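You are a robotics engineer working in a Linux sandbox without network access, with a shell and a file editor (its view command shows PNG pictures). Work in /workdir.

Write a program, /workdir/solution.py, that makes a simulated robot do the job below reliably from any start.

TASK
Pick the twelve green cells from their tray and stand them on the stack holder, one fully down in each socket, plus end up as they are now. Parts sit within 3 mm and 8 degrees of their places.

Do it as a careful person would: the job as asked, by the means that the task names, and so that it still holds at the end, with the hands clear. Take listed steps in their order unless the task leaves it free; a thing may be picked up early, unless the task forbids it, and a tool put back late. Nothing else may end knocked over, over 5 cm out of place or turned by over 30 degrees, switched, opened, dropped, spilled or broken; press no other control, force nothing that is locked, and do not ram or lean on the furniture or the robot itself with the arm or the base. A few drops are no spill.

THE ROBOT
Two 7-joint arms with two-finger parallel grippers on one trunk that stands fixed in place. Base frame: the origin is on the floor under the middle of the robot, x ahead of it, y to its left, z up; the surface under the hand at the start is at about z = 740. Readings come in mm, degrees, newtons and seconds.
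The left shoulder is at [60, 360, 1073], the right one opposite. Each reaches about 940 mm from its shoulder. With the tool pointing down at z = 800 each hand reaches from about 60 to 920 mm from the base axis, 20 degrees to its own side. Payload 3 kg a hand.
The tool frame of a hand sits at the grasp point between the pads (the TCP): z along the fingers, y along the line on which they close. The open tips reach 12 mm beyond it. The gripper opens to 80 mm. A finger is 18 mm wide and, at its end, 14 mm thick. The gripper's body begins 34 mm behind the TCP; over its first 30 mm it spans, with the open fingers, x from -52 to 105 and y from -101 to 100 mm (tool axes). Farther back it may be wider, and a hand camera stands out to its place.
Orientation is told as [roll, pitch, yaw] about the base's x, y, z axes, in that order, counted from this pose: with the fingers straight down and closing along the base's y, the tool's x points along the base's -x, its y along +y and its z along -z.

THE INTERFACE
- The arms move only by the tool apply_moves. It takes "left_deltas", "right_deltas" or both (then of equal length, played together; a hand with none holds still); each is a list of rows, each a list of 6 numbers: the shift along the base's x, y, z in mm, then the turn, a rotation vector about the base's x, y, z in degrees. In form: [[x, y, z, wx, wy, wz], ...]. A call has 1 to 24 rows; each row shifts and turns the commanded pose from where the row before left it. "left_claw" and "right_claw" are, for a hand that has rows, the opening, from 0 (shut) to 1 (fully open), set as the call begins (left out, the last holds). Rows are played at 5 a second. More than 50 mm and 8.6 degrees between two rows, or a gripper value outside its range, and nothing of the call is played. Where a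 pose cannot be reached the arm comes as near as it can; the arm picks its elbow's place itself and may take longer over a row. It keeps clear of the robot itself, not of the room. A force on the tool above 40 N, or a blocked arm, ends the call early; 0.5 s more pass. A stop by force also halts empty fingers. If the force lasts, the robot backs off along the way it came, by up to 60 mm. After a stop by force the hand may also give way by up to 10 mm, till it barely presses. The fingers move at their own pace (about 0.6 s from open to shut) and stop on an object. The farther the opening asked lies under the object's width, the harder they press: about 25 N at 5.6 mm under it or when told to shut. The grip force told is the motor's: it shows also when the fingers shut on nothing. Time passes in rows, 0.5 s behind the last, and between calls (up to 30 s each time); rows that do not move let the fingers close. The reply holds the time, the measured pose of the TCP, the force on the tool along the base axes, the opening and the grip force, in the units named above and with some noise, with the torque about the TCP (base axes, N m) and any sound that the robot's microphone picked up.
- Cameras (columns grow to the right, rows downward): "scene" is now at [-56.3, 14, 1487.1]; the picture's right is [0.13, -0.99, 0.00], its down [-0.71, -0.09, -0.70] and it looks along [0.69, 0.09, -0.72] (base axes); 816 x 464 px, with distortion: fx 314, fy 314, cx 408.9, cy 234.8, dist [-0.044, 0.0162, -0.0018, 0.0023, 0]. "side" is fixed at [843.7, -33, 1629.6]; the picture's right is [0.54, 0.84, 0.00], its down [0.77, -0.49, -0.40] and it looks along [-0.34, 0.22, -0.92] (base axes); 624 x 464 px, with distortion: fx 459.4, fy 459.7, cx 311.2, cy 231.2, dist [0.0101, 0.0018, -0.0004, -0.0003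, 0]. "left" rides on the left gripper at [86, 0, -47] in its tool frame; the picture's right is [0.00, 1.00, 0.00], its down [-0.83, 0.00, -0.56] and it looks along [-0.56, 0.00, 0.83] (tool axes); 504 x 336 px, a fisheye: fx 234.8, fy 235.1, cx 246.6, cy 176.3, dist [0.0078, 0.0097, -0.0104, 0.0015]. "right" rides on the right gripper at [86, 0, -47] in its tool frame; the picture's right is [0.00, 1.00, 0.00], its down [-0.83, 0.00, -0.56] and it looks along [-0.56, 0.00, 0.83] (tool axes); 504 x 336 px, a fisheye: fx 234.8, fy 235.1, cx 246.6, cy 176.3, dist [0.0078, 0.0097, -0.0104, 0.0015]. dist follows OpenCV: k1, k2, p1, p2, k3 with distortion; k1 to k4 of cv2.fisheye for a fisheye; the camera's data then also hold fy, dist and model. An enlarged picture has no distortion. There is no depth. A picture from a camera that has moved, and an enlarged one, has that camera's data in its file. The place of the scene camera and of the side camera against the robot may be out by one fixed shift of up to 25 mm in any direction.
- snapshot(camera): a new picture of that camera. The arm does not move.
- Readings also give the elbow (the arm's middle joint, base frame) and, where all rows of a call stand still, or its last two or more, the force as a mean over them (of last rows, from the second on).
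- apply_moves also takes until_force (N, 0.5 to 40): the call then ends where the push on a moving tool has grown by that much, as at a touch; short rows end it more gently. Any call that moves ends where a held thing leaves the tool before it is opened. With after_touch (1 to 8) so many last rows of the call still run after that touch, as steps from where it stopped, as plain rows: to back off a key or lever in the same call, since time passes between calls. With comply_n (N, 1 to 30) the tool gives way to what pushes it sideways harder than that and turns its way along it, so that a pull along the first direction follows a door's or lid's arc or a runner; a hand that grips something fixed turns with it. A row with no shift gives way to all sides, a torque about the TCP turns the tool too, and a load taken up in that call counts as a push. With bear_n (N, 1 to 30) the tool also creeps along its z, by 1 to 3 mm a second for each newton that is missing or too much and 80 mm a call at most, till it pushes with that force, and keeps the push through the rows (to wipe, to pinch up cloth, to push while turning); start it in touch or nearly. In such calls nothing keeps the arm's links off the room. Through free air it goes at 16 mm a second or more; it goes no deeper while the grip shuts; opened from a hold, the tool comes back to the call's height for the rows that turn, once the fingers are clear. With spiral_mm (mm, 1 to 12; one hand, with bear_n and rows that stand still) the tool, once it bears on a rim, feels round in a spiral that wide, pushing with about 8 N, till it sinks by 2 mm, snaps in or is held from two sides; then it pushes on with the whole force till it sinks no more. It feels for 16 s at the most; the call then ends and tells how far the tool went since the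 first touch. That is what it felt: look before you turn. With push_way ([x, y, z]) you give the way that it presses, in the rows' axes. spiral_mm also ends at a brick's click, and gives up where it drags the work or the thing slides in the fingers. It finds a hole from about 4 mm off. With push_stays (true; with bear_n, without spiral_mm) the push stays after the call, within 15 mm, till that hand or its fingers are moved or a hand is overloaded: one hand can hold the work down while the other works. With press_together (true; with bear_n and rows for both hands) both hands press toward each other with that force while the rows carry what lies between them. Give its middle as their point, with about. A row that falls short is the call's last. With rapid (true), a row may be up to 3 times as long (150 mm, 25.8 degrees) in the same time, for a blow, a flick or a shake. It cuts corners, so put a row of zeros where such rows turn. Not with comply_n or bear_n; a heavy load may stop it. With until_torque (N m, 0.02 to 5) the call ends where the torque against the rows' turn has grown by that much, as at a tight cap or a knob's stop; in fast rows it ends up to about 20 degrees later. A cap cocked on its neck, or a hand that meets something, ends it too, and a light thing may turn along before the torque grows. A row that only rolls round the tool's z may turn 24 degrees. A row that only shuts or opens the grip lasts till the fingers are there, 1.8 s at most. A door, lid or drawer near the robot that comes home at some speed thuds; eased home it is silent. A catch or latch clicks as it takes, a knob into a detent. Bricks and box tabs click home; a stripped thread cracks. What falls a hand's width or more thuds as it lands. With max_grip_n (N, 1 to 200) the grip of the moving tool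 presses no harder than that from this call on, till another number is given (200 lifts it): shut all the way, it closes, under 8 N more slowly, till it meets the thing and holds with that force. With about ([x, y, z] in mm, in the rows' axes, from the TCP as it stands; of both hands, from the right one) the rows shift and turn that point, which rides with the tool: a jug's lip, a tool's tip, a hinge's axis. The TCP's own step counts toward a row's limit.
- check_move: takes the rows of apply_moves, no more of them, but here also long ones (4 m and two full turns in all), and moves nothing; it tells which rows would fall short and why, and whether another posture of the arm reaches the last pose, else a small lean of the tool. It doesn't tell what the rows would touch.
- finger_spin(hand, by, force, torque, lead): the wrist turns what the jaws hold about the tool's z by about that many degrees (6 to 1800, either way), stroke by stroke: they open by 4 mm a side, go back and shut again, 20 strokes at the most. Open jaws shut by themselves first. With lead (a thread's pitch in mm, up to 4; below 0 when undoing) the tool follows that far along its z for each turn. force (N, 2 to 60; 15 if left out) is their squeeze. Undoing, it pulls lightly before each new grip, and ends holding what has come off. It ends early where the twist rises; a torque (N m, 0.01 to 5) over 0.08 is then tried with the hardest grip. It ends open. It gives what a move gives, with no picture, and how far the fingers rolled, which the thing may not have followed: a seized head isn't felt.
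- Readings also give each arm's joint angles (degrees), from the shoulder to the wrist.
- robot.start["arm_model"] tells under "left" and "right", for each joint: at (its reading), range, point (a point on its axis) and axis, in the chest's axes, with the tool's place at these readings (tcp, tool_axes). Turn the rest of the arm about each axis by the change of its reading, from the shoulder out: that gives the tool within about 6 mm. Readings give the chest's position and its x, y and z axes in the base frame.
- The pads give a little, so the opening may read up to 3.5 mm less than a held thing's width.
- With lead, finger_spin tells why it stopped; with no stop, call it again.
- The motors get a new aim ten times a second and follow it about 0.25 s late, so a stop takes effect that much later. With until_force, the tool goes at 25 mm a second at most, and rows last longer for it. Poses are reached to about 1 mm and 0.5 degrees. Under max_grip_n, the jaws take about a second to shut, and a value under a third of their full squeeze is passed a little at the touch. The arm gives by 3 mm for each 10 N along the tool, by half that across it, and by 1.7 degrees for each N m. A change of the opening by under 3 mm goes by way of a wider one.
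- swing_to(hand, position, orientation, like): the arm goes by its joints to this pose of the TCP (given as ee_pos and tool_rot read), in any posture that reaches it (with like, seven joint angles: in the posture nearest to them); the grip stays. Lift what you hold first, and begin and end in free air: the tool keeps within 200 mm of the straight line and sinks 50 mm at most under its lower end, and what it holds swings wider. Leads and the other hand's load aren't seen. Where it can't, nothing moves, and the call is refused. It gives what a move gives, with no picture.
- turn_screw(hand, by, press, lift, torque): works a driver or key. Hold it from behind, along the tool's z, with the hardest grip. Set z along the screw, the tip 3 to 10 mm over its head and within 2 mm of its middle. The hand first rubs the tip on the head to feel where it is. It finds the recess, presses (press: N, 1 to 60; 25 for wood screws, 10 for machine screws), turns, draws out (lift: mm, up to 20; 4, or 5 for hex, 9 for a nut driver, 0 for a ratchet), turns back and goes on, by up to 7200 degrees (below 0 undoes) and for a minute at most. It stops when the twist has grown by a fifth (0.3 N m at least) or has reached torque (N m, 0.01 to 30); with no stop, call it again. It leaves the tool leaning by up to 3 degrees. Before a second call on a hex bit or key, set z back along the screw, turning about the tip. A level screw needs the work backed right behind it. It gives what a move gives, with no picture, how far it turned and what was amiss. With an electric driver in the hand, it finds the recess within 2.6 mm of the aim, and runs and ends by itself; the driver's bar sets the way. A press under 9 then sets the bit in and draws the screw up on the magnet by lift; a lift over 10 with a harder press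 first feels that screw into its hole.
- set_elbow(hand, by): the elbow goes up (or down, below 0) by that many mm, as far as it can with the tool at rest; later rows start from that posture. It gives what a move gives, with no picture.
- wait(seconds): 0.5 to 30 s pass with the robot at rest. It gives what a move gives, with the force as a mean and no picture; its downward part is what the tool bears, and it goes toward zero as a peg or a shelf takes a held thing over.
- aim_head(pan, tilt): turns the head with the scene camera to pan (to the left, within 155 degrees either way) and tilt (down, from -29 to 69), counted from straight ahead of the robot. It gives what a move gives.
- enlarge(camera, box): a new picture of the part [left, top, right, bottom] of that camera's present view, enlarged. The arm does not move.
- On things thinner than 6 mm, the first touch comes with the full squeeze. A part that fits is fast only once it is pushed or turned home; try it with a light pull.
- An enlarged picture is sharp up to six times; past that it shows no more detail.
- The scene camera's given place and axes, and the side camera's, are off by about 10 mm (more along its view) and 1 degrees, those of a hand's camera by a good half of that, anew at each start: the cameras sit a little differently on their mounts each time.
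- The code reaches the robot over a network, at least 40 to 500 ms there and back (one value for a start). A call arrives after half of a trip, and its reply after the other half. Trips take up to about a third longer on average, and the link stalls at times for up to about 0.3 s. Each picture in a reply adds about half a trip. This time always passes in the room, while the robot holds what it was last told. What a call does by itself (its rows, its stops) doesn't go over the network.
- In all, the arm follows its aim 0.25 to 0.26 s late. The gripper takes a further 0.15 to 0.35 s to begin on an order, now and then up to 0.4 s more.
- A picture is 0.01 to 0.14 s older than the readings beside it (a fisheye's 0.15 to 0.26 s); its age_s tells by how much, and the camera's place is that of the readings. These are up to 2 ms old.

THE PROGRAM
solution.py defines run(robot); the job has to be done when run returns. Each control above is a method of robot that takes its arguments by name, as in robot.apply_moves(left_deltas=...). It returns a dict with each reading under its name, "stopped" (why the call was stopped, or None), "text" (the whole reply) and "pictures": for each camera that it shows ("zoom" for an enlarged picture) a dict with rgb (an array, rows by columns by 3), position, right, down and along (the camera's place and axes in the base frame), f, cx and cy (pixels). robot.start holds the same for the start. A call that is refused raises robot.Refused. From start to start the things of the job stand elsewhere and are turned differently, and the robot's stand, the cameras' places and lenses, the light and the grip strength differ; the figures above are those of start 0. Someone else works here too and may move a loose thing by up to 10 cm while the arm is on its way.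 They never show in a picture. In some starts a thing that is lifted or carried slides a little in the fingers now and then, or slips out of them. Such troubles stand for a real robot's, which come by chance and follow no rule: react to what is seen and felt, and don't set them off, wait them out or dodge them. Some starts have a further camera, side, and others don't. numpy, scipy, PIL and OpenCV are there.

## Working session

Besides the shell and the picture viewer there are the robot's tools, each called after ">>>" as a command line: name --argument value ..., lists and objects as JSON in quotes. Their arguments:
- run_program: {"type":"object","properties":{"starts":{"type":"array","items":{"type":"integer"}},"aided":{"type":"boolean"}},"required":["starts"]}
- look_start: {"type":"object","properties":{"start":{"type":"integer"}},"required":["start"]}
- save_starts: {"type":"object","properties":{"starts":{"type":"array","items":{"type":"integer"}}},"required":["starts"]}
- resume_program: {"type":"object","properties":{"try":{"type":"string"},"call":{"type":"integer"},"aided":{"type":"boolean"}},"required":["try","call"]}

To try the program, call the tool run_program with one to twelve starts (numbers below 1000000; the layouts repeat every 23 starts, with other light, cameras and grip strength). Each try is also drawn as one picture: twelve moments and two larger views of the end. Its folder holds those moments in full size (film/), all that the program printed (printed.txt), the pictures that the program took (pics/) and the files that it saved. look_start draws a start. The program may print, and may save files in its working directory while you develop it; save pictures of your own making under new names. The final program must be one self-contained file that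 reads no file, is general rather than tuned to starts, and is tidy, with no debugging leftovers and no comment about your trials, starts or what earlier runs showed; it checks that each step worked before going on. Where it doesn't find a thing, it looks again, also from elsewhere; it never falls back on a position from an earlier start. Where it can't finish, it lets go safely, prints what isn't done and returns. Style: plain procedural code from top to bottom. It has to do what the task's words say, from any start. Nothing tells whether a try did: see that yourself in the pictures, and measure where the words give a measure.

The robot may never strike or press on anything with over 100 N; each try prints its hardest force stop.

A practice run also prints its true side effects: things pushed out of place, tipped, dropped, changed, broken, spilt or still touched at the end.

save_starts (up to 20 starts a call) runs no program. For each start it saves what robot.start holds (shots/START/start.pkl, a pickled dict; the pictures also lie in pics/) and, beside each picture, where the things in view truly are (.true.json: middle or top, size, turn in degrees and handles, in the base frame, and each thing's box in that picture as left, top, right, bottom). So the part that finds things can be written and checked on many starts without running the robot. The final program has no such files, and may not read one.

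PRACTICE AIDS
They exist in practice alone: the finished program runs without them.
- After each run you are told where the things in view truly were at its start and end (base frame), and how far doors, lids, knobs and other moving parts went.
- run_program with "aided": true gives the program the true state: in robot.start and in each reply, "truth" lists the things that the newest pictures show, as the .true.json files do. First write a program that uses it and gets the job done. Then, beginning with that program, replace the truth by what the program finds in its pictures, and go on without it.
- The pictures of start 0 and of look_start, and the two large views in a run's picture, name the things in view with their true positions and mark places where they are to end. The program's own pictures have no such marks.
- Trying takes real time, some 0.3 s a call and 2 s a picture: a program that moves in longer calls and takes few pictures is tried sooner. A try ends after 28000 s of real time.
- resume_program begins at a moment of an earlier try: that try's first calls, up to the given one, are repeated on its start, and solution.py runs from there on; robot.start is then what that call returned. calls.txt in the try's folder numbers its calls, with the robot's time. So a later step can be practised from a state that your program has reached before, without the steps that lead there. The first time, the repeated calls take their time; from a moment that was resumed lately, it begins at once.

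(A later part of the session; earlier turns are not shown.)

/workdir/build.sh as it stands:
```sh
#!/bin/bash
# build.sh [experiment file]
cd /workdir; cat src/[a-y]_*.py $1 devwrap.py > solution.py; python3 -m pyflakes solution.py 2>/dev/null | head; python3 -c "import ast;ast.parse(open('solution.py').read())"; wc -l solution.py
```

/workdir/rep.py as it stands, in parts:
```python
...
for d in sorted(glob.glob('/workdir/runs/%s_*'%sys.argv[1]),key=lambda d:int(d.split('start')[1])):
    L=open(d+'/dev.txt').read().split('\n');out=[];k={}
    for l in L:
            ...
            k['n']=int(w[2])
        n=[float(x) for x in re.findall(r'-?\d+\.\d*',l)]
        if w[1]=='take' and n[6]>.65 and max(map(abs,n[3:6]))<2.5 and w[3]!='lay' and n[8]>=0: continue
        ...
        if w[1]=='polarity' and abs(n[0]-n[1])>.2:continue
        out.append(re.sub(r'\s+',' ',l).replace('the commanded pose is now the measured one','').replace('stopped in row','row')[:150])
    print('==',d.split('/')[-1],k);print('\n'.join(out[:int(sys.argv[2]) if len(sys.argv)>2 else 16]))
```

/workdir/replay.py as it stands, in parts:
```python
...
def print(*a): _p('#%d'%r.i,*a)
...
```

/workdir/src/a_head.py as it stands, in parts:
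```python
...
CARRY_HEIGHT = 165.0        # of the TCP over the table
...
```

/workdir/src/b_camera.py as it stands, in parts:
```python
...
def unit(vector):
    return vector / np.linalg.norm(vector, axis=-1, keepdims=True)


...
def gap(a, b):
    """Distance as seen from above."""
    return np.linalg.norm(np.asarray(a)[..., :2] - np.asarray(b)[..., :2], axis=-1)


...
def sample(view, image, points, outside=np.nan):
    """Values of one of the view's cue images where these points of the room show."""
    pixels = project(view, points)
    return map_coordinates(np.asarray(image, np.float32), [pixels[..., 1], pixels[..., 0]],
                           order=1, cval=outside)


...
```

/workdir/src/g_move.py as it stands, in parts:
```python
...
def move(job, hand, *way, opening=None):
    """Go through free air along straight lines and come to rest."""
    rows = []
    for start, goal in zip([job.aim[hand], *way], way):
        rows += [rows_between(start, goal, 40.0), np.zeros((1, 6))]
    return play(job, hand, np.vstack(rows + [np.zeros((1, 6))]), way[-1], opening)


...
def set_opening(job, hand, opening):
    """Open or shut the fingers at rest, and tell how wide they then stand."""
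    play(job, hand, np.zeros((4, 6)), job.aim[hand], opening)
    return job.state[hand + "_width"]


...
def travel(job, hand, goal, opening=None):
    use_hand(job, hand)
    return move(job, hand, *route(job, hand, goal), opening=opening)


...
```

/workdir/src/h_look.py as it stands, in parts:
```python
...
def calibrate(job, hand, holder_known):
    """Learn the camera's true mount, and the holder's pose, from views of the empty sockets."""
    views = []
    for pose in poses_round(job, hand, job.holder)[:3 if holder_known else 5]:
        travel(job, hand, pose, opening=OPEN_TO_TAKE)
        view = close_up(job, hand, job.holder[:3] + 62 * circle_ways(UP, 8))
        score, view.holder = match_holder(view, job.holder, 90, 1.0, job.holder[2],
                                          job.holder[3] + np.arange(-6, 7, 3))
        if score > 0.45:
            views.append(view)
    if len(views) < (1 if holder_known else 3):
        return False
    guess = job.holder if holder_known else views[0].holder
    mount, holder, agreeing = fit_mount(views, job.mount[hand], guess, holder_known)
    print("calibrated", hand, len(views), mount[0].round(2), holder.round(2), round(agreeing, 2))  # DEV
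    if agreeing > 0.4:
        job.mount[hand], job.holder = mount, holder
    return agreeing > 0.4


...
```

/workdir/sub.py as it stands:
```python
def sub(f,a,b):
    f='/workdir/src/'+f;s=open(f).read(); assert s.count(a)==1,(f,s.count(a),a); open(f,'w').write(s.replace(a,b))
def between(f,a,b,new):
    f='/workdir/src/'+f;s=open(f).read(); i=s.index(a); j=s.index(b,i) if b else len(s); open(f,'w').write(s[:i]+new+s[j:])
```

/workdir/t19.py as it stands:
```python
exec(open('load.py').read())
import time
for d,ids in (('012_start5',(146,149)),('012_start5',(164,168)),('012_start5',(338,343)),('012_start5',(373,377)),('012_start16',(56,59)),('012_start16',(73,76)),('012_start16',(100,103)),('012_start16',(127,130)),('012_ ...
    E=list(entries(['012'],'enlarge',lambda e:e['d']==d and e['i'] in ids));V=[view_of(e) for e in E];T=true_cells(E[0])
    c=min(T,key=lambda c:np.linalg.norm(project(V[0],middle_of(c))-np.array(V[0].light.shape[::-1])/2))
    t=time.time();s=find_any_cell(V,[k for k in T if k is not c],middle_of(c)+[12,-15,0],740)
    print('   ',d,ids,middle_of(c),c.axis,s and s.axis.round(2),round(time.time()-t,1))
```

```bash
cd /workdir && python3 - <<'E'
from sub import *
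between('e_fit.py','    for spread in (4.0, 3.0','        best = np.repeat','''    probes = np.array([(along, across, front, weight) for along in np.linspace(-30, 30, 7) for across, front, weight
                       in ((0, 9, 1), (-6.5, 6, 1), (6.5, 6, 1), (-12, 0, -0.7), (12, 0, -0.7))]
                      + [(along, 0, 9, -1.5) for along in (-42, -36, 36, 42)])
    for spread in (4.0, 3.0, 2.0, 1.0, 0.5, 0.0):
        score = -gap(middles, place) / 40
        for view, green in zip(views, greens):
            side = unit(np.cross(axes, view.eye - middles))
            points = middles[:, None] + probes[:, :3] @ np.stack([axes, side, np.cross(side, axes)], 1)
            score += sample(view, green, points, 0) @ probes[:, 3]
''')
E
python3 t19.py 2>&1 | cut -c1-150
cat > e7.py <<'E'


_insert = insert
_drops = []
def insert(job, hand, held):
    rng = np.random.default_rng(int(abs(job.robot.start["right_ee_pos"][0]) * 10) + len(_drops))
    if len(_drops) >= 4 or job.seated.sum() < (0, 1, 3, 6)[len(_drops)]:
        return _insert(job, hand, held)
    _drops.append(1)
    here = job.aim[hand]
    f = rng.uniform(0, 0.75)
    place = here[:2] + f * (job.holder[:2] - here[:2])
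    pose = np.r_[place, job.table + CARRY_HEIGHT, rng.uniform(-15, 15), rng.uniform(-15, 15), here[5]]
    travel(job, hand, pose)
    set_opening(job, hand, 40); set_opening(job, hand, 0)
    print("DROPPED at", pose.round())
    move(job, hand, np.r_[pose[:3], 0, 0, pose[5]])
    return False
E
./build.sh e7.py
```

```text
study [604.2 -30.5 747.6] [-0.71  0.7  -0.04] 1.0 [array([0.36, 0.4 ], dtype=float32), array([-0.01,  0.04], dtype=float32)]
    012_start5 (146, 149) [603. -30. 749.] [-0.71  0.71  0.  ] [-0.71  0.7  -0.04] 0.5
study [ 541.2 -320.   747.7] [-0.35  0.94 -0.01] 0.69 [array([ 0.78, -0.01]), array([-0.  ,  0.56])]
    012_start5 (164, 168) [ 540. -319.  749.] [-0.34  0.94  0.  ] [-0.35  0.94 -0.01] 0.5
study [ 401.6 -415.4  749.8] [0.99 0.13 0.  ] 1.0 [array([0.66, 0.35]), array([ 0.01, -0.45])]
    012_start5 (338, 343) [ 402. -415.  749.] [0.99 0.12 0.  ] [0.99 0.13 0.  ] 0.5
study [ 401.4 -414.9  747.8] [0.99 0.12 0.1 ] 0.79 [array([0.33, 0.58]), array([ 0.01, -0.01])]
    012_start5 (373, 377) [ 402. -415.  749.] [0.99 0.12 0.  ] [0.99 0.12 0.1 ] 0.6
study [ 593.2 -152.9  750.5] [-0.47 -0.88  0.03] 0.87 [array([0.48, 0.57]), array([0.01, 0.  ], dtype=float32)]
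    012_start16 (56, 59) [ 593. -152.  749.] [-0.48 -0.87  0.  ] [-0.47 -0.88  0.03] 0.6
study [ 498.8 -300.4  749.4] [-0.68 -0.73  0.01] 0.96 [array([0.78, 0.75]), array([ 0.  , -0.03], dtype=float32)]
    012_start16 (73, 76) [ 499. -300.  749.] [-0.68 -0.73  0.  ] [-0.68 -0.73  0.01] 0.5
study [ 499.2 -299.9  748.3] [-0.68 -0.73 -0.  ] 0.99 [array([0.47, 0.71]), array([ 0.  , -0.01], dtype=float32)]
    012_start16 (100, 103) [ 499. -300.  749.] [-0.68 -0.73  0.  ] [-0.68 -0.73 -0.  ] 0.4
study [ 498.7 -300.1  749.1] [-0.68 -0.73  0.  ] 0.97 [array([0.46, 0.97]), array([0.01, 0.  ], dtype=float32)]
    012_start16 (127, 130) [ 499. -300.  749.] [-0.68 -0.73  0.  ] [-0.68 -0.73  0.  ] 0.4
study [690.7 156.  774.2] [-0.01  0.    1.  ] 0.73 [array([1.04, 0.  ]), array([0.12, 0.19], dtype=float32)]
    012_start9 (75, 79) [691.  156.  772.2] [0. 0. 1.] [-0.01  0.    1.  ] 0.6
study [ 519.7 -168.7  771.6] [-0. -0.  1.] 0.78 [array([1.07, 0.26]), array([0.11, 0.15], dtype=float32)]
    012_start9 (158, 161) [ 519.  -168.   772.2] [0. 0. 1.] [-0. -0.  1.] 0.6
1308 solution.py
```

>>> run_program --starts '[9,16,11,12,13,14,17,18]' --aided true

```text
start 9: the program ran to its end; ended at 4233 s after 1968 calls; force stops 0; side effects: none; picture: runs/014_start9/film.png
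truly, at the start (base frame, mm): battery cell middle [516.0, -208.0, 772.0], turned -151.0 degrees; battery cell middle [809.0, 69.0, 772.0], turned 83.0 degrees; battery cell middle [696.0, -132.0, 772.0], turned 128.0 degrees; battery cell middle [776.0, -169.0, 772.0], turned -109.0 degrees; battery cell middle [851.0, -3.0, 772.0], turned -44.0 degrees; battery cell middle [691.0, 156.0, 772.0], turned -1.0 degrees; battery cell middle [638.0, 173.0, 772.0], turned -176.0 degrees; battery cell middle [479.0, -114.0, 772.0], turned 72.0 degrees; battery cell middle [525.0, 109.0, 772.0], turned 92.0 degrees; battery cell middle [499.0, 52.0, 772.0], turned 70.0 degrees; battery cell middle [519.0, -168.0, 772.0], turned -26.0 degrees; battery cell middle [775.0, 143.0, 772.0], turned -169.0 degrees; cell tray middle [688.0, -9.0, 752.0], turned -90.0 degrees; suction cup middle [718.0, -419.0, 770.0], turned -90.0 degrees
truly, at the end (base frame, mm): battery cell middle [516.0, -208.0, 772.0], turned -151.0 degrees; battery cell middle [502.0, -41.0, 772.0], turned 62.0 degrees; battery cell middle [701.0, -113.0, 763.0], turned 58.0 degrees; battery cell middle [776.0, -169.0, 772.0], turned -109.0 degrees; battery cell middle [851.0, -3.0, 772.0], turned -44.0 degrees; battery cell middle [539.0, 220.0, 772.0], turned 0.0 degrees; battery cell middle [638.0, 173.0, 772.0], turned -176.0 degrees; battery cell middle [479.0, -114.0, 772.0], turned 72.0 degrees; battery cell middle [525.0, 109.0, 772.0], turned 92.0 degrees; battery cell middle [499.0, 52.0, 772.0], turned 70.0 degrees; battery cell middle [519.0, -168.0, 772.0], turned -26.0 degrees; battery cell middle [559.0, 160.0, 772.0], turned -175.0 degrees; retaining plate middle [718.0, -579.0, 838.0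], turned -90.0 degrees; suction cup middle [718.0, -541.0, 830.0], turned -90.0 degrees; suction cup middle [718.0, -520.0, 830.0], turned -90.0 degrees; torn suction cup middle [718.0, -617.0, 830.0], turned -90.0 degrees
calls 1969 real s 6220 cpu 1634

start 16: the program ran to its end; ended at 1230 s after 722 calls; force stops 0; side effects: group cell on the floor; picture: runs/014_start16/film.png
truly, at the start (base frame, mm): battery cell middle [827.0, -133.0, 772.0], turned 22.0 degrees; battery cell middle [847.0, -23.0, 772.0], turned -38.0 degrees; battery cell middle [496.0, -148.0, 772.0], turned 52.0 degrees; battery cell middle [555.0, 124.0, 772.0], turned -102.0 degrees; battery cell middle [593.0, -152.0, 749.0], turned 151.0 degrees; battery cell middle [788.0, 141.0, 772.0], turned 126.0 degrees; battery cell middle [738.0, 177.0, 772.0], turned 18.0 degrees; battery cell middle [649.0, 129.0, 772.0], turned 154.0 degrees; battery cell middle [578.0, 4.0, 772.0], turned -124.0 degrees; battery cell middle [604.0, 156.0, 772.0], turned -63.0 degrees; battery cell middle [556.0, -113.0, 772.0], turned -32.0 degrees; battery cell middle [571.0, 64.0, 772.0], turned 150.0 degrees; suction cup middle [718.0, -419.0, 770.0], turned -90.0 degrees; suction cup middle [718.0, -520.0, 830.0], turned -90.0 degrees; cell tray middle [688.0, -9.0, 752.0], turned -90.0 degrees; suction cup middle [718.0, -541.0, 830.0], turned -90.0 degrees
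truly, at the end (base frame, mm): battery cell middle [706.0, -224.0, 788.0], turned 26.0 degrees; battery cell middle [706.0, -203.0, 788.0], turned -49.0 degrees; battery cell middle [203.0, 31.0, 9.0], turned -45.0 degrees; battery cell middle [688.0, -234.0, 788.0], turned -106.0 degrees; battery cell middle [670.0, -244.0, 788.0], turned 9.0 degrees; battery cell middle [706.0, -244.0, 788.0], turned 115.0 degrees; battery cell middle [688.0, -193.0, 788.0], turned 1.0 degrees; battery cell middle [688.0, -255.0, 788.0], turned 152.0 degrees; battery cell middle [670.0, -224.0, 788.0], turned -130.0 degrees; battery cell middle [688.0, -213.0, 788.0], turned -88.0 degrees; battery cell middle [670.0, -203.0, 788.0], turned -18.0 degrees; battery cell middle [670.0, -183.0, 788.0], turned 41.0 degrees; retaining plate middle [718.0, -579.0, 838.0], turned -90.0 degrees; suction cup middle [718.0, -541.0, 830.0], turned -90.0 degrees; suction cup middle [718.0, -520.0, 830.0], turned -90.0 degrees; torn suction cup middle [718.0, -617.0, 830.0], turned -90.0 degrees
calls 723 real s 1550 cpu 99

start 11: the program ran to its end; ended at 1519 s after 823 calls; force stops 0; side effects: none; picture: runs/014_start11/film.png
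truly, at the start (base frame, mm): battery cell middle [912.0, -240.0, 772.0], turned -68.0 degrees; battery cell middle [743.0, 97.0, 772.0], turned -159.0 degrees; battery cell middle [789.0, 29.0, 772.0], turned -50.0 degrees; battery cell middle [845.0, -137.0, 772.0], turned 169.0 degrees; battery cell middle [491.0, -43.0, 772.0], turned 31.0 degrees; battery cell middle [489.0, -217.0, 772.0], turned -141.0 degrees; battery cell middle [549.0, -170.0, 772.0], turned -150.0 degrees; battery cell middle [686.0, 106.0, 772.0], turned 156.0 degrees; battery cell middle [518.0, -93.0, 772.0], turned 54.0 degrees; battery cell middle [645.0, -184.0, 772.0], turned -45.0 degrees; battery cell middle [837.0, -182.0, 772.0], turned -123.0 degrees; battery cell middle [565.0, -248.0, 772.0], turned 83.0 degrees; suction cup middle [718.0, -570.0, 830.0], turned -90.0 degrees; suction cup middle [718.0, -591.0, 830.0], turned -90.0 degrees; retaining plate middle [718.0, -629.0, 838.0], turned -90.0 degrees; cell tray middle [688.0, -59.0, 752.0], turned -90.0 degrees
truly, at the end (base frame, mm): battery cell middle [706.0, -232.0, 788.0], turned -66.0 degrees; battery cell middle [706.0, -274.0, 788.0], turned -163.0 degrees; battery cell middle [688.0, -243.0, 788.0], turned -54.0 degrees; battery cell middle [670.0, -233.0, 788.0], turned 163.0 degrees; battery cell middle [688.0, -284.0, 788.0], turned 35.0 degrees; battery cell middle [688.0, -264.0, 788.0], turned -143.0 degrees; battery cell middle [688.0, -304.0, 788.0], turned -60.0 degrees; battery cell middle [706.0, -294.0, 788.0], turned 10.0 degrees; battery cell middle [670.0, -253.0, 788.0], turned 56.0 degrees; battery cell middle [670.0, -274.0, 788.0], turned -58.0 degrees; battery cell middle [706.0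, -253.0, 788.0], turned -116.0 degrees; battery cell middle [670.0, -294.0, 788.0], turned 80.0 degrees; suction cup middle [718.0, -570.0, 830.0], turned -90.0 degrees; suction cup middle [718.0, -591.0, 830.0], turned -90.0 degrees; retaining plate middle [718.0, -629.0, 838.0], turned -90.0 degrees; torn suction cup middle [718.0, -667.0, 830.0], turned -90.0 degrees
calls 824 real s 1849 cpu 112

start 12: the program ran to its end; ended at 1177 s after 676 calls; force stops 0; side effects: none; picture: runs/014_start12/film.png
truly, at the start (base frame, mm): battery cell middle [489.0, 110.0, 772.0], turned 122.0 degrees; battery cell middle [818.0, 93.0, 772.0], turned -29.0 degrees; battery cell middle [674.0, 280.0, 772.0], turned -154.0 degrees; battery cell middle [509.0, 6.0, 772.0], turned 23.0 degrees; battery cell middle [810.0, -68.0, 772.0], turned -177.0 degrees; battery cell middle [537.0, -97.0, 772.0], turned 150.0 degrees; battery cell middle [569.0, 116.0, 772.0], turned -58.0 degrees; battery cell middle [532.0, -38.0, 772.0], turned -168.0 degrees; battery cell middle [558.0, 185.0, 772.0], turned -87.0 degrees; battery cell middle [468.0, 152.0, 772.0], turned -56.0 degrees; battery cell middle [815.0, 234.0, 772.0], turned -74.0 degrees; battery cell middle [739.0, 255.0, 772.0], turned -173.0 degrees; suction cup middle [718.0, -319.0, 770.0], turned -90.0 degrees; suction cup middle [718.0, -420.0, 830.0], turned -90.0 degrees; suction cup middle [718.0, -441.0, 830.0], turned -90.0 degrees; retaining plate middle [718.0, -479.0, 838.0], turned -90.0 degrees
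truly, at the end (base frame, mm): battery cell middle [688.0, -114.0, 788.0], turned 6.0 degrees; battery cell middle [670.0, -144.0, 788.0], turned -62.0 degrees; battery cell middle [688.0, -134.0, 788.0], turned 175.0 degrees; battery cell middle [670.0, -104.0, 788.0], turned 23.0 degrees; battery cell middle [706.0, -82.0, 788.0], turned 67.0 degrees; battery cell middle [688.0, -155.0, 788.0], turned 59.0 degrees; battery cell middle [670.0, -82.0, 788.0], turned -61.0 degrees; battery cell middle [688.0, -94.0, 788.0], turned 97.0 degrees; battery cell middle [706.0, -144.0, 788.0], turned -86.0 degrees; battery cell middle [706.0, -123.0, 788.0], turned -60.0 degrees; battery cell middle [670.0, -124.0, 788.0], turned -115.0 degrees; battery cell middle [706.0, -104.0, 788.0], turned -173.0 degrees; suction cup middle [718.0, -537.0, 830.0], turned -90.0 degrees; torn suction cup middle [718.0, -517.0, 830.0], turned -90.0 degrees; retaining plate middle [718.0, -479.0, 838.0], turned -90.0 degrees; scrap tray middle [718.0, -669.0, 757.0], turned -90.0 degrees
calls 677 real s 1499 cpu 84

start 13: the program ran to its end; ended at 1169 s after 788 calls; force stops 0; side effects: none; picture: runs/014_start13/film.png
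truly, at the start (base frame, mm): battery cell middle [894.0, -201.0, 772.0], turned -173.0 degrees; battery cell middle [595.0, -122.0, 772.0], turned -24.0 degrees; battery cell middle [556.0, 30.0, 772.0], turned -63.0 degrees; battery cell middle [614.0, -200.0, 772.0], turned 168.0 degrees; battery cell middle [678.0, 182.0, 772.0], turned -122.0 degrees; battery cell middle [892.0, -40.0, 772.0], turned 145.0 degrees; battery cell middle [827.0, -154.0, 772.0], turned 122.0 degrees; battery cell middle [636.0, -160.0, 772.0], turned 27.0 degrees; battery cell middle [667.0, 130.0, 772.0], turned 71.0 degrees; battery cell middle [645.0, 12.0, 772.0], turned -9.0 degrees; battery cell middle [610.0, 141.0, 772.0], turned -33.0 degrees; battery cell middle [541.0, 100.0, 772.0], turned 104.0 degrees; cell tray middle [738.0, -9.0, 752.0], turned -90.0 degrees; suction cup middle [768.0, -419.0, 770.0], turned -90.0 degrees; suction cup middle [768.0, -520.0, 830.0], turned -90.0 degrees
truly, at the end (base frame, mm): battery cell middle [756.0, -204.0, 788.0], turned 175.0 degrees; battery cell middle [720.0, -224.0, 788.0], turned -28.0 degrees; battery cell middle [738.0, -254.0, 788.0], turned -62.0 degrees; battery cell middle [720.0, -244.0, 788.0], turned 161.0 degrees; battery cell middle [756.0, -245.0, 788.0], turned -121.0 degrees; battery cell middle [756.0, -183.0, 788.0], turned 144.0 degrees; battery cell middle [756.0, -224.0, 788.0], turned 127.0 degrees; battery cell middle [720.0, -183.0, 788.0], turned -83.0 degrees; battery cell middle [738.0, -234.0, 788.0], turned 72.0 degrees; battery cell middle [720.0, -203.0, 788.0], turned -12.0 degrees; battery cell middle [738.0, -193.0, 788.0], turned -35.0 degrees; battery cell middle [738.0, -214.0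, 788.0], turned 4.0 degrees; retaining plate middle [768.0, -579.0, 838.0], turned -90.0 degrees; suction cup middle [768.0, -541.0, 830.0], turned -90.0 degrees; suction cup middle [768.0, -520.0, 830.0], turned -90.0 degrees; torn suction cup middle [768.0, -617.0, 830.0], turned -90.0 degrees
calls 789 real s 1490 cpu 74

start 14: the program ran to its end; ended at 1033 s after 615 calls; force stops 0; side effects: none; picture: runs/014_start14/film.png
truly, at the start (base frame, mm): battery cell middle [457.0, 56.0, 772.0], turned 153.0 degrees; battery cell middle [518.0, -150.0, 772.0], turned 110.0 degrees; battery cell middle [597.0, -135.0, 772.0], turned -64.0 degrees; battery cell middle [573.0, 284.0, 772.0], turned -47.0 degrees; battery cell middle [517.0, -64.0, 772.0], turned -17.0 degrees; battery cell middle [886.0, -27.0, 772.0], turned 83.0 degrees; battery cell middle [539.0, 120.0, 772.0], turned 72.0 degrees; battery cell middle [724.0, 233.0, 772.0], turned -163.0 degrees; battery cell middle [770.0, 37.0, 772.0], turned 131.0 degrees; battery cell middle [480.0, -21.0, 772.0], turned -172.0 degrees; battery cell middle [566.0, 49.0, 772.0], turned 7.0 degrees; battery cell middle [514.0, 71.0, 772.0], turned 97.0 degrees; cell tray middle [688.0, 91.0, 752.0], turned -90.0 degrees; suction cup middle [718.0, -319.0, 770.0], turned -90.0 degrees; suction cup middle [718.0, -420.0, 830.0], turned -90.0 degrees; suction cup middle [718.0, -441.0, 830.0], turned -90.0 degrees
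truly, at the end (base frame, mm): battery cell middle [688.0, -93.0, 788.0], turned 157.0 degrees; battery cell middle [670.0, -145.0, 788.0], turned 106.0 degrees; battery cell middle [670.0, -104.0, 788.0], turned -119.0 degrees; battery cell middle [706.0, -124.0, 788.0], turned -64.0 degrees; battery cell middle [670.0, -83.0, 788.0], turned 87.0 degrees; battery cell middle [706.0, -82.0, 788.0], turned -62.0 degrees; battery cell middle [688.0, -114.0, 788.0], turned 67.0 degrees; battery cell middle [706.0, -103.0, 788.0], turned -169.0 degrees; battery cell middle [706.0, -144.0, 788.0], turned 138.0 degrees; battery cell middle [688.0, -134.0, 788.0], turned -174.0 degrees; battery cell middle [670.0, -124.0, 788.0], turned 8.0 degrees; battery cell middle [688.0, -155.0, 788.0], turned 94.0 degrees; suction cup middle [718.0, -537.0, 830.0], turned -90.0 degrees; torn suction cup middle [718.0, -517.0, 830.0], turned -90.0 degrees; retaining plate middle [718.0, -479.0, 838.0], turned -90.0 degrees; suction cup middle [718.0, -441.0, 830.0], turned -90.0 degrees
calls 616 real s 1290 cpu 62

start 17: the program ran to its end; ended at 1415 s after 783 calls; force stops 0; side effects: none; picture: runs/014_start17/film.png
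truly, at the start (base frame, mm): battery cell middle [684.0, 297.0, 772.0], turned 125.0 degrees; battery cell middle [606.0, 197.0, 772.0], turned -124.0 degrees; battery cell middle [506.0, 28.0, 772.0], turned 145.0 degrees; battery cell middle [798.0, 147.0, 772.0], turned 173.0 degrees; battery cell middle [470.0, 146.0, 772.0], turned 13.0 degrees; battery cell middle [841.0, 103.0, 772.0], turned -89.0 degrees; battery cell middle [798.0, -58.0, 772.0], turned -6.0 degrees; battery cell middle [608.0, 316.0, 772.0], turned 28.0 degrees; battery cell middle [852.0, 309.0, 772.0], turned -130.0 degrees; battery cell middle [567.0, -3.0, 772.0], turned -118.0 degrees; battery cell middle [563.0, 300.0, 772.0], turned 38.0 degrees; battery cell middle [544.0, 86.0, 772.0], turned 138.0 degrees; suction cup middle [718.0, -370.0, 830.0], turned -90.0 degrees; suction cup middle [718.0, -269.0, 770.0], turned -90.0 degrees; suction cup middle [718.0, -391.0, 830.0], turned -90.0 degrees; cell tray middle [688.0, 141.0, 752.0], turned -90.0 degrees
truly, at the end (base frame, mm): battery cell middle [706.0, -95.0, 788.0], turned 118.0 degrees; battery cell middle [688.0, -64.0, 788.0], turned -125.0 degrees; battery cell middle [670.0, -33.0, 788.0], turned -176.0 degrees; battery cell middle [688.0, -85.0, 788.0], turned 169.0 degrees; battery cell middle [688.0, -43.0, 788.0], turned 12.0 degrees; battery cell middle [670.0, -94.0, 788.0], turned -116.0 degrees; battery cell middle [706.0, -33.0, 788.0], turned -22.0 degrees; battery cell middle [688.0, -105.0, 788.0], turned 1.0 degrees; battery cell middle [706.0, -74.0, 788.0], turned -145.0 degrees; battery cell middle [670.0, -53.0, 788.0], turned -111.0 degrees; battery cell middle [706.0, -53.0, 788.0],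 turned 35.0 degrees; battery cell middle [670.0, -74.0, 788.0], turned 136.0 degrees; retaining plate middle [718.0, -429.0, 838.0], turned -90.0 degrees; suction cup middle [718.0, -391.0, 830.0], turned -90.0 degrees; suction cup middle [718.0, -370.0, 830.0], turned -90.0 degrees; scrap tray middle [718.0, -619.0, 757.0], turned -90.0 degrees
calls 784 real s 1837 cpu 164

start 18: the program ran to its end; ended at 1195 s after 702 calls; force stops 0; side effects: none; picture: runs/014_start18/film.png
truly, at the start (base frame, mm): battery cell middle [793.0, -102.0, 772.0], turned -119.0 degrees; battery cell middle [558.0, -12.0, 772.0], turned -22.0 degrees; battery cell middle [696.0, 295.0, 772.0], turned 146.0 degrees; battery cell middle [847.0, 219.0, 772.0], turned -3.0 degrees; battery cell middle [467.0, 219.0, 772.0], turned 63.0 degrees; battery cell middle [811.0, 158.0, 772.0], turned 178.0 degrees; battery cell middle [553.0, 237.0, 772.0], turned 55.0 degrees; battery cell middle [882.0, 146.0, 772.0], turned 101.0 degrees; battery cell middle [500.0, 152.0, 772.0], turned -25.0 degrees; battery cell middle [562.0, 92.0, 772.0], turned -76.0 degrees; battery cell middle [830.0, 104.0, 772.0], turned -72.0 degrees; battery cell middle [689.0, 25.0, 772.0], turned -134.0 degrees; suction cup middle [718.0, -269.0, 770.0], turned -90.0 degrees; suction cup middle [718.0, -370.0, 830.0], turned -90.0 degrees; suction cup middle [718.0, -391.0, 830.0], turned -90.0 degrees; retaining plate middle [718.0, -429.0, 838.0], turned -90.0 degrees
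truly, at the end (base frame, mm): battery cell middle [670.0, -94.0, 788.0], turned -118.0 degrees; battery cell middle [706.0, -74.0, 788.0], turned -22.0 degrees; battery cell middle [688.0, -105.0, 788.0], turned 107.0 degrees; battery cell middle [688.0, -63.0, 788.0], turned 67.0 degrees; battery cell middle [706.0, -54.0, 788.0], turned 57.0 degrees; battery cell middle [670.0, -74.0, 788.0], turned 147.0 degrees; battery cell middle [706.0, -94.0, 788.0], turned 54.0 degrees; battery cell middle [670.0, -33.0, 788.0], turned 63.0 degrees; battery cell middle [688.0, -43.0, 788.0], turned -27.0 degrees; battery cell middle [706.0, -33.0, 788.0], turned -84.0 degrees; battery cell middle [670.0, -53.0, 788.0], turned -88.0 degrees; battery cell middle [688.0, -84.0, 788.0], turned -92.0 degrees; suction cup middle [718.0, -487.0, 830.0], turned -90.0 degrees; torn suction cup middle [718.0, -467.0, 830.0], turned -90.0 degrees; retaining plate middle [718.0, -429.0, 838.0], turned -90.0 degrees; suction cup middle [718.0, -391.0, 830.0], turned -90.0 degrees
calls 703 real s 1513 cpu 93
```

```bash
cd /workdir; cat > rep2.py <<'E'
"""drop-recovery report: python3 rep2.py rundir [from] [maxlines]"""
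import sys,re
a=int(sys.argv[2]) if len(sys.argv)>2 else 0;out=[]
for l in open(sys.argv[1]+'/dev.txt'):
    w=l.split()
    if len(w)<2 or not w[0][1:].isdigit() or int(w[0][1:])<a: continue
    n=[float(x) for x in re.findall(r'-?\d+\.\d*',l)]
    if w[1] in('calibrated','seated','spot') and w[2]!='32.0' and w[2]!='not': continue
    if w[1]=='socket' and w[-1]=='True':continue
    if w[1]=='take' and n[6]>.65 and max(map(abs,n[3:6]))<2.5 and w[3]!='lay' and n[8]>=0: continue
    if w[1]=='held' and n[-1]>.7 and max(map(abs,n[3:9]))<2.4: continue
    if w[1]=='put' and abs(n[-1])<2 and w[2]=='stand' and n[4]<50: continue
    if w[1]=='not' and w[2]=='done' and w[3]=='None' and float(w[4])<1: continue
    l=re.sub(r'\s+',' ',l).replace('array','').replace(', dtype=float32','').replace('the commanded pose is now the measured one','').replace('stopped in row','row').replace('the force on the tool changed by as much as was asked','touch')
    l=l.replace('[ ','[').replace('. ',' ').replace('.]',']').replace(' ]',']')
    if w[1]=='study': l=l.split('[([')[0]+'pol %.1f/%.1f'%(sum(n[7:7+(len(n)-7)//2]),sum(n[7+(len(n)-7)//2:]))
    out.append(l[:120])
print('\n'.join(out[:int(sys.argv[3]) if len(sys.argv)>3 else 40]))
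E
for s in 9 16 11; do echo == $s; python3 rep2.py runs/014_start$s 0 38; done
```

```text
== 9
#39 cells 12 lying 0 t 82.0 
#108 DROPPED at [693 -165 905 3 7 -0] 
#125 study [670.3 -119.2 769.7] [0.01 -0.67 -0.74] 0.95 pol 0.3/2.3
#129 take right lay [670.1 -97.2 793.7] fit [0.1 -0.2 -0.1] 0.87 [0 0 91] 0.4 
#132 not done None 17.4 [670 -107 788 0 0 91] 
#147 study [671.6 -119.3 768.5] [0 0.71 0.71] 0.98 pol 2.2/0.5
#151 take right lay [671.8 -96.3 791.5] fit [-0 0.1 0.4] 0.87 [0 0 90] 0.8 
#154 not done None 17.6 [672 -106 787 0 0 90] 
#171 study [671.6 -118.5 768.8] [0 -0.7 -0.71] 0.85 pol 0.2/2.2
#175 take right lay [671.6 -95.6 791.9] fit [0 -0.3 0] 0.82 [0 0 90] 0.5 
#178 not done None 17.3 [672 -106 787 0 0 90] 
#193 study [671.6 -118.4 769.1] [-0.01 -0.73 -0.68] 0.98 pol 0.4/2.2
#197 take right lay [671.8 -94.7 791.3] fit [0.2 -0.1 -0.5] 0.91 [0 0 90] 0.6 
#200 not done None 17.2 [672 -105 786 0 0 90] 
#217 study [672.7 -117.4 767.2] [0.01 -0.7 -0.72] 0.82 pol 0.1/2.1
#221 take right lay [672.3 -94.7 790.5] fit [-0.7 -1.2 1.4] 0.68 [0 0 91] 0.4 
#224 not done None 17.2 [672 -106 786 0 0 91] 
#239 study [671.7 -118.3 767.5] [0 0.75 0.66] 0.89 pol 2.1/0.4
#243 take right lay [671.8 -93.8 788.8] fit [0 0 0.2] 0.93 [0 0 90] 0.8 
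#244 missed [1 0.6 3.5 0.1 -0.2 0.2] row 3 (right hand): touch; the commanded pose now lies on the row's line, as far al
#255 study [671.8 -118.2 768.1] [-0.01 -0.76 -0.65] 0.98 pol 0.4/2.0
#259 take right lay [672 -93.7 789.4] fit [0.1 -0.2 -0.4] 0.94 [0 0 90] 0.6 
#262 not done None 17.6 [672 -105 785 0 0 90] 
#279 study [672.6 -117.9 767.9] [-0.01 -0.77 -0.64] 0.98 pol 0.3/2.0
#283 take right lay [673 -92.9 788.7] fit [0.1 -0.1 -0.3] 0.9 [0 0 89] 0.6 
#286 not done None 17.1 [673 -104 784 0 0 89] 
#303 study [673.1 -117.6 766.9] [0.01 0.77 0.64] 0.92 pol 2.0/0.3
#307 take right lay [673.4 -92.7 787.6] fit [-0.1 -0.1 0.5] 0.91 [0 0 89] 0.6 
#310 not done None 17.2 [673 -104 784 0 0 89] 
#325 study [673 -117.4 765.7] [-0 0.76 0.65] 0.91 pol 2.0/0.1
#329 take right lay [673 -92.6 786.7] fit [-0.3 -0.5 1] 0.79 [0 0 90] 1.0 
#332 not done None 17.1 [673 -104 783 0 0 90] 
#347 study [673.5 -117.6 766.1] [0.01 0.78 0.62] 0.94 pol 2.0/0.4
#351 take right lay [673.7 -92.1 786.3] fit [-0.2 0.1 0.8] 0.89 [0 0 90] 0.7 
#354 not done None 17.4 [673 -103 783 0 0 90] 
#368 study [673.7 -117.4 766.6] [0.01 0.79 0.62] 0.92 pol 1.9/0.4
#372 take right lay [673.9 -91.8 786.6] fit [-0 0.1 0.3] 0.95 [0 0 90] 0.6 
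#375 not done None 17.6 [674 -103 783 0 0 90] 
== 16
#39 cells 12 lying 1 t 86.1 
#49 study [593.1 -152.3 749.9] [-0.49 -0.87 0.03] 0.96 pol 1.0/-0.1
#53 take right lay [577.3 -180.7 750.7] fit [0.1 0.1 -0.3] 0.97 [0 30 -29] 0.5 
#54 missed [11.8 -5.5 21 0.3 0.1 0.2] row 2 (right hand): touch; the commanded pose now lies on the row's line, as far a
#83 study [593.5 -152.2 749] [-0.48 -0.88 0.01] 0.98 pol 1.0/0.0
#87 take right lay [577.9 -180.7 749.4] fit [-0.1 -0 0.1] 0.99 [0 0 61] 0.0 
#95 put lay [500 -300 748.6] [-0 0 52] off by [0.6 -0.8 0.2] 
#106 study [500.2 -300.9 748.3] [-0.61 -0.79 0.01] 0.94 pol 1.0/-0.0
#110 take right stand [480.4 -326.8 748.7] fit [-0 0 0.5] 0.95 [0 -17 53] 0.0 
#119 put stand [500 -320 772.1] [0 73 -80] off by [-1.3 0.3 0.2] 
#134 DROPPED at [588 -182 905 -14 12 -4] 
#154 DROPPED at [554 -291 905 -8 10 5] 
#159 search 1 
#226 study [542.8 -267.9 749.4] [0.02 1 0.01] 0.98 pol 1.1/0.1
#230 take right stand [543.4 -235.4 749.6] fit [-0 0 0] 0.91 [0 -17 -91] 0.0 
#240 put stand [520 -280 772.1] [1 73 -75] off by [0.3 0.4 -0.1] 
#313 DROPPED at [654 -136 905 5 8 -0] 
#327 study [522.9 -167.7 748.8] [0.02 1 0] 0.99 pol 1.0/0.0
#331 take right lay [523.6 -135.2 748.9] fit [-0 0 0.1] 0.98 [0 0 89] 0.6 
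#340 put lay [500 -180 748.6] [0 -0 157] off by [1.1 0.9 0.6] 
#352 study [498.2 -185.6 749.4] [-0.92 0.38 0] 0.96 pol 1.1/-0.0
#356 take right stand [468.2 -173.2 749.4] fit [0.1 -0 -0.4] 0.97 [0 -17 -23] 0.0 
#366 put stand [480 -180 772.1] [-1 73 82] off by [1.1 -0.1 -0.2] 
#442 DROPPED at [634 25 905 -14 14 3] 
#459 study [647.8 47.9 772.3] [0.67 0.74 0.01] 0.9 pol 0.9/0.0
#463 take left stand [669.7 72 772.6] fit [-0.1 0.1 -0.1] 0.89 [0 -17 -132] 0.0 
#473 put stand [540 -40 772.1] [2 73 -123] off by [-0.1 1.2 -0.6] 
#636 spot 32.0 
#663 search 1 
#722 Not done: 1 sockets are empty 
== 11
#37 cells 12 lying 0 t 83.1 
#86 DROPPED at [671 -235 905 2 -2 -3] 
#100 study [607 -241.6 753.1] [0.99 0.12 0.09] 0.74 pol -0.0/-0.1
#105 take right stand [639.2 -237.7 756] fit [-0 -0 -0] 0.63 [0 -17 187] 0.0 
#106 missed [0.1 2.6 0.2 0.5 0.1 -0.6] row 3 (right hand): touch; the commanded pose now lies on the row's line, as far 
#118 study [607.1 -241.9 752.4] [0.99 0.12 0.12] 0.7 pol -0.0/0.8
#122 take right lay [575.1 -245.9 748.7] fit [0 -0 0.4] 0.63 [0 15 7] 0.0 
#132 put lay [520 -380 748.6] [-0 22 -48] off by [1.1 0.3 1.3] 
#143 study [520.4 -378.9 748.8] [-0.68 0.73 0.01] 0.98 pol 1.2/0.0
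#147 take right stand [498.3 -355.1 749.2] fit [-0 -0 0.1] 0.98 [0 -17 -47] 0.0 
#157 put stand [520 -360 772.1] [1 72 -84] off by [0.6 0.4 -0.4] 
#189 DROPPED at [579 -191 905 -9 -13 1] 
#203 study [565.5 -181 748.8] [-0.8 0.6 0.01] 0.99 pol 1.1/-0.0
#207 take right lay [539.6 -161.3 749] fit [0.1 -0 0] 0.96 [0 15 -37] 0.0 
#216 put lay [560 -500 748.6] [-0 15 -61] off by [-0.4 -0.1 0.2] 
#227 study [559.9 -498.9 748.2] [-0.49 0.87 0.01] 1.0 pol 1.2/-0.0
#231 take right lay [544 -470.5 748.4] fit [-0.1 0 0.4] 0.9 [0 0 -61] 0.0 
#239 put lay [560 -500 748.6] [-0 -0 -61] off by [0.3 0.3 0.4] 
#250 study [560.4 -498.2 749.5] [-0.49 0.87 0.01] 0.95 pol 1.2/-0.0
#254 take right lay [544.4 -469.9 749.8] fit [0 -0.1 -0.1] 0.94 [0 0 -61] 0.0 
#263 put lay [560 -500 748.6] [-0 1 -61] off by [-1 -0.8 1] 
#274 study [559.9 -499 748.7] [-0.48 0.88 0.01] 1.0 pol 1.2/-0.0
#278 take right lay [544.2 -470.5 748.9] fit [-0 0 0.3] 0.93 [0 0 -61] 0.0 
#288 put lay [560 -500 748.6] [-0 -0 -61] off by [-0 0.1 0.4] 
#299 study [559.9 -498.2 749.7] [-0.48 0.88 0.01] 0.99 pol 1.2/-0.0
#303 take right lay [544.3 -469.7 750] fit [0 -0 0.2] 0.97 [0 0 -61] 0.0 
#313 put lay [560 -500 748.6] [-0 0 -61] off by [-0.5 0.5 0.2] 
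#324 study [564 -495.6 748.7] [-0.48 0.88 0.01] 1.0 pol 1.1/-0.0
#328 take right lay [548.3 -467.1 748.9] fit [0 -0 0.3] 0.95 [0 0 -61] 0.0 
#337 put lay [560 -500 748.6] [-0 1 -61] off by [0.5 -0.9 1.1] 
#348 study [561.9 -499 748.9] [-0.48 0.87 0.01] 0.99 pol 1.2/-0.0
#352 take right lay [546.1 -470.6 749.1] fit [0 -0.1 0.3] 0.93 [0 0 -61] 0.0 
#361 put lay [560 -500 748.6] [-0 0 -61] off by [0 -0.8 0.9] 
#372 study [564.6 -497.4 748.7] [-0.49 0.87 0] 0.99 pol 1.2/-0.0
#376 take right lay [548.8 -469 748.8] fit [0.1 -0 0.2] 0.95 [0 0 -61] 0.0 
#385 put lay [560 -500 748.6] [-0 0 -61] off by [-2.3 -0.6 0.2] 
#396 study [556.4 -499.8 748.8] [-0.48 0.88 0.01] 0.98 pol 1.2/-0.0
#400 take right stand [540.7 -471.3 749] fit [-0.2 -0 0.4] 0.99 [0 -17 -61] 0.0 
```

```bash
cd /workdir && echo == 11; python3 rep2.py runs/014_start11 401 14; for s in 12 13 14 17 18; do echo == $s; python3 rep2.py runs/014_start$s 40 100 | grep -v "^#[0-9]* study.* \(0.9.\|1.0\|0.8.\) pol \(0.[89]\|1.\).*/-\?0.[01]$" | grep -v "take .* fit \[-\?0\(\..\)\? -\?0\(\..\)\? -\?0\(\..\)\?\] \(0.[89].\?\|1.0\)" | head -24; done
```

```text
== 11
#409 put stand [460 -380 772.1] [-0 73 -63] off by [-0.5 0.3 -0.5] 
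#445 DROPPED at [614 -249 905 14 -0 -2] 
#517 DROPPED at [686 -4 905 -3 -11 -3] 
#524 search 1 
#565 search 1 
#584 study [884.6 -36.5 748.4] [-1 0.04 0.01] 0.96 pol 2.0/-0.0
#584 not taken right (([852., -35., 749]), ([-1., 0., 0])) 
#611 spot 32.0 
#628 study [884.5 -36.4 748.5] [-1 0.04 0.01] 1.0 pol 2.0/-0.0
#633 take right lay [852 -35.1 748.8] fit [-0.2 -0.1 0.1] 1.0 [0 40 178] 0.6 
#643 put lay [500 -320 748.6] [0 40 140] off by [-0.1 0.4 0.7] 
#655 study [503 -317.5 748.3] [-0.77 0.64 0.01] 1.0 pol 1.1/-0.0
#659 take right stand [477.9 -296.8 748.5] fit [-0.1 0.1 0.7] 0.94 [0 -17 -39] 0.0 
#668 put stand [500 -300 772.1] [-0 72 -77] off by [0.5 0.9 -0.3] 
== 12
#122 DROPPED at [541 -98 904 1 -3 -1] 
#136 study [583.9 -93.7 748] [1 0.08 0] 0.99 pol 0.7/-0.2
#140 take right lay [616.3 -91 748.1] fit [-0.4 -0.2 1.2] 0.98 [0 0 185] 0.0 
#149 put lay [560 -300 748.4] [-0 -0 52] off by [1 -1 0.7] 
#173 put stand [540 -320 771.9] [-0 73 -80] off by [0.9 -1.1 0] 
#207 DROPPED at [560 -53 904 -8 10 -16] 
#221 study [582.3 -44.7 748.5] [0.95 0.31 0] 0.97 pol 0.7/-0.3
#233 put lay [440 -220 748.4] [0 -0 65] off by [1.1 0.7 0.4] 
#244 study [440 -218.7 748.4] [-0.42 -0.91 -0] 0.78 pol 0.9/0.0
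#258 put stand [420 -280 771.9] [-1 73 96] off by [0.6 -0.4 -0.1] 
#308 DROPPED at [542 -320 904 -7 -2 5] 
#322 study [561.9 -359.1 748.8] [0.46 -0.89 -0] 1.0 pol 0.7/-0.0
#336 put stand [540 -360 771.9] [-0 73 -85] off by [1 -0.8 0] 
#405 DROPPED at [505 92 904 -2 1 -22] 
#434 put stand [460 40 771.9] [-1 73 -70] off by [0.7 -0.2 0.2] 
#537 [call 537 apply_moves stopped: row 10 (right hand): the held thing left the tool;] 
#537 not done row 10 (right hand): the held thing left the tool;  0.1 [712 -163 907 -0 11 196] 
#566 put lay [500 -60 748.4] [0 30 -178] off by [-0.3 0.5 0.7] 
#584 missed [1.4 3.4 -1.1 0.2 0.2 0.1] row 3 (right hand): touch; the commanded pose now lies on the row's line, as far 
#607 put lay [500 -40 748.4] [0 -0 171] off by [-0.4 -0.3 0.7] 
#630 [call 630 apply_moves stopped: row 14 (right hand): the held thing left the tool;] 
#630 not done row 14 (right hand): the held thing left the tool;  0.0 [479 -33 903 -0 73 97] 
#642 study [487.2 -57.9 748.3] [-0.22 0.97 -0.04] 0.9 pol -0.0/0.7
#656 put stand [500 -80 771.9] [-3 73 90] off by [0.6 0.5 -0.1] 
== 13
#68 DROPPED at [686 -189 906 6 -4 19] 
#82 study [688.5 -127 750.9] [0.99 0.15 -0.01] 0.95 pol 0.7/-0.3
#88 missed [7.2 -0.2 21 -0.1 -0.1 0] row 2 (right hand): touch; the commanded pose now lies on the row's line, as far al
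#118 study [688.8 -126.9 750.4] [0.99 0.15 -0.01] 0.95 pol 0.6/-0.3
#123 missed [0.9 -0.3 20.8 0.2 0 0.3] row 2 (right hand): touch; the commanded pose now lies on the row's line, as far a
#151 study [688.6 -126.9 750.5] [0.99 0.15 -0.02] 0.96 pol 0.7/-0.3
#165 put lay [620 -400 749.7] [1 0 41] off by [-1.8 1.2 0.4] 
#190 put stand [600 -380 773.2] [2 73 -85] off by [1.8 1.2 -1.6] 
#224 DROPPED at [665 -303 906 11 -8 -2] 
#252 put stand [540 -380 773.2] [2 73 -85] off by [-0.7 0.3 -1.2] 
#304 DROPPED at [639 -299 906 12 5 -2] 
#331 put lay [560 -240 749.7] [0 0 59] off by [0.9 0.4 -0.1] 
#356 put stand [540 -240 773.2] [2 73 -69] off by [1.7 -0.3 -1.5] 
#431 DROPPED at [614 -19 906 6 11 4] 
#460 put stand [540 -0 773.2] [2 73 -120] off by [-0.6 -0.5 -2] 
#599 not done None 17.6 [894 -201 795 0 20 191] 
#644 not done None 17.5 [894 -201 795 0 20 191] 
#688 not done None 17.5 [894 -201 795 0 20 191] 
#719 spot 32.0 
#788 Done 
== 14
#104 DROPPED at [644 -127 905 13 9 3] 
#130 put lay [560 -300 748.8] [0 -0 142] off by [-0 1.6 0.8] 
#156 put stand [540 -300 772.3] [-1 73 -79] off by [-0.3 0.3 -0.4] 
#189 DROPPED at [556 -77 905 9 -14 3] 
#192 search 1 
#218 put lay [520 -160 748.8] [0 -0 113] off by [0.4 0.5 0.5] 
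#229 study [518.4 -153.9 749.9] [0.92 0.39 -0.02] 0.89 pol -0.0/0.9
#244 put stand [480 -280 772.3] [-2 73 93] off by [0.1 0.1 -0.4] 
#277 DROPPED at [535 -47 905 -7 10 -1] 
#351 DROPPED at [552 -224 905 -2 10 1] 
#395 search 1 
#505 spot 32.0 
#510 put stand [800 -220 772.3] [-1 42 180] off by [2.5 2.1 73.3] 
#540 not done None 17.2 [799 -218 871 -0 42 180] 
#567 put lay [560 -300 748.8] [-0 -0 52] off by [-0.7 -0.5 0.3] 
#578 study [560.9 -301.6 749.3] [0.61 0.79 -0.01] 0.9 pol 0.0/1.0
#592 put stand [540 -320 772.3] [1 73 -80] off by [-0.6 -0.3 -0.3] 
#615 Done 
== 17
#160 DROPPED at [584 -12 905 9 -10 -5] 
#175 not taken left (([658., -9., 764]), ([0.9, -0.2, 0.2])) 
#203 not taken left (([658., -9., 763]), ([0.9, -0.2, 0.2])) 
#230 study [627.2 -0.6 756.9] [0.95 -0.23 0.21] 0.98 pol 0.7/0.0
#236 not done None 17.5 [610 3 758 0 0 166] 
#252 not taken left (([658., -9., 764]), ([0.9, -0.2, 0.2])) 
#279 study [623 0 755.2] [-0.75 0.2 -0.63] 0.43 pol 0.8/-0.2
#279 not taken right None 
#282 not taken right None 
#282 search 1 
#298 not taken left (([658., -9., 764]), ([1 , -0.2, 0.2])) 
#325 study [623.1 -0.1 754.9] [0.94 -0.23 0.25] 0.68 pol 0.0/1.2
#325 not taken right (([593., 7., 747]), ([-0.9, 0.2, -0.3])) 
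#337 study [627.1 -1.3 756.2] [0.94 -0.23 0.23] 0.97 pol 0.7/0.0
#344 not done None 17.6 [627 -1 761 0 0 -14] 
#359 not taken left (([658., -8., 764]), ([0.9, -0.2, 0.2])) 
#372 DROPPED at [627 -72 905 3 5 4] 
#399 put lay [500 -200 749.1] [0 -0 155] off by [0.9 -0.2 0.2] 
#424 put stand [460 -180 772.6] [0 73 -61] off by [-0.4 0.4 -1.5] 
#436 not taken left (([658., -9., 764]), ([0.9, -0.2, 0.2])) 
#478 put lay [420 -40 749.1] [-0 11 177] off by [-0.3 1.3 0.7] 
#504 put stand [480 -100 772.6] [1 73 118] off by [-0.2 -0.5 -1.2] 
#538 DROPPED at [538 -142 905 -0 1 4] 
#565 put stand [480 -160 772.6] [3 73 113] off by [0.1 0.7 -1.3] 
== 18
#142 DROPPED at [688 -34 905 14 -0 1] 
#170 [call 170 apply_moves stopped: row 4 (left hand): the held thing left the tool;] 
#170 put lay [520 -200 748.6] [0 -4 -96] off by [-0.4 0.6 18.1] 
#170 not done row 4 (left hand): the held thing left the tool;  0.3 [519 -198 771 0 -4 -96] 
#195 put lay [520 -200 748.6] [0 -0 154] off by [-1.9 0.9 1.1] 
#220 put stand [480 -220 772.1] [-1 73 -67] off by [-1.7 0.2 -0.4] 
#253 DROPPED at [596 -29 905 -3 -11 5] 
#268 [call 268 apply_moves stopped: row 8 (right hand): the held thing left the tool;] 
#268 not done row 8 (right hand): the held thing left the tool;  0.0 [671 -71 904 0 0 0] 
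#270 search 1 
#283 study [590.5 -19.6 753.3] [-0.94 -0.22 0.25] 0.28 pol 0.8/0.0
#283 not taken right None 
#286 not taken right None 
#286 search 1 
#299 study [605.5 -16.8 752] [0.97 0.19 0.16] 0.89 pol 0.6/-0.0
#314 put lay [540 -340 748.6] [0 -8 48] off by [-0.2 0.2 0.4] 
#339 put stand [520 -360 772.1] [1 73 -84] off by [0 0.4 -0] 
#392 DROPPED at [615 24 905 9 -6 2] 
#407 study [493.8 39.7 748.9] [-0.48 -0.88 0.01] 0.9 pol 0.7/0.0
#407 not taken left (([478., 11., 749]), ([-0.5, -0.9, 0])) 
#452 put lay [500 360 748.6] [0 -0 -135] off by [0 0.2 0.5] 
#477 put stand [420 300 772.1] [1 73 52] off by [1 0.7 -0.4] 
#552 DROPPED at [604 -7 905 8 -15 -1] 
#580 put stand [520 -60 772.1] [1 73 119] off by [-1.3 -0.6 -0.2] 
```

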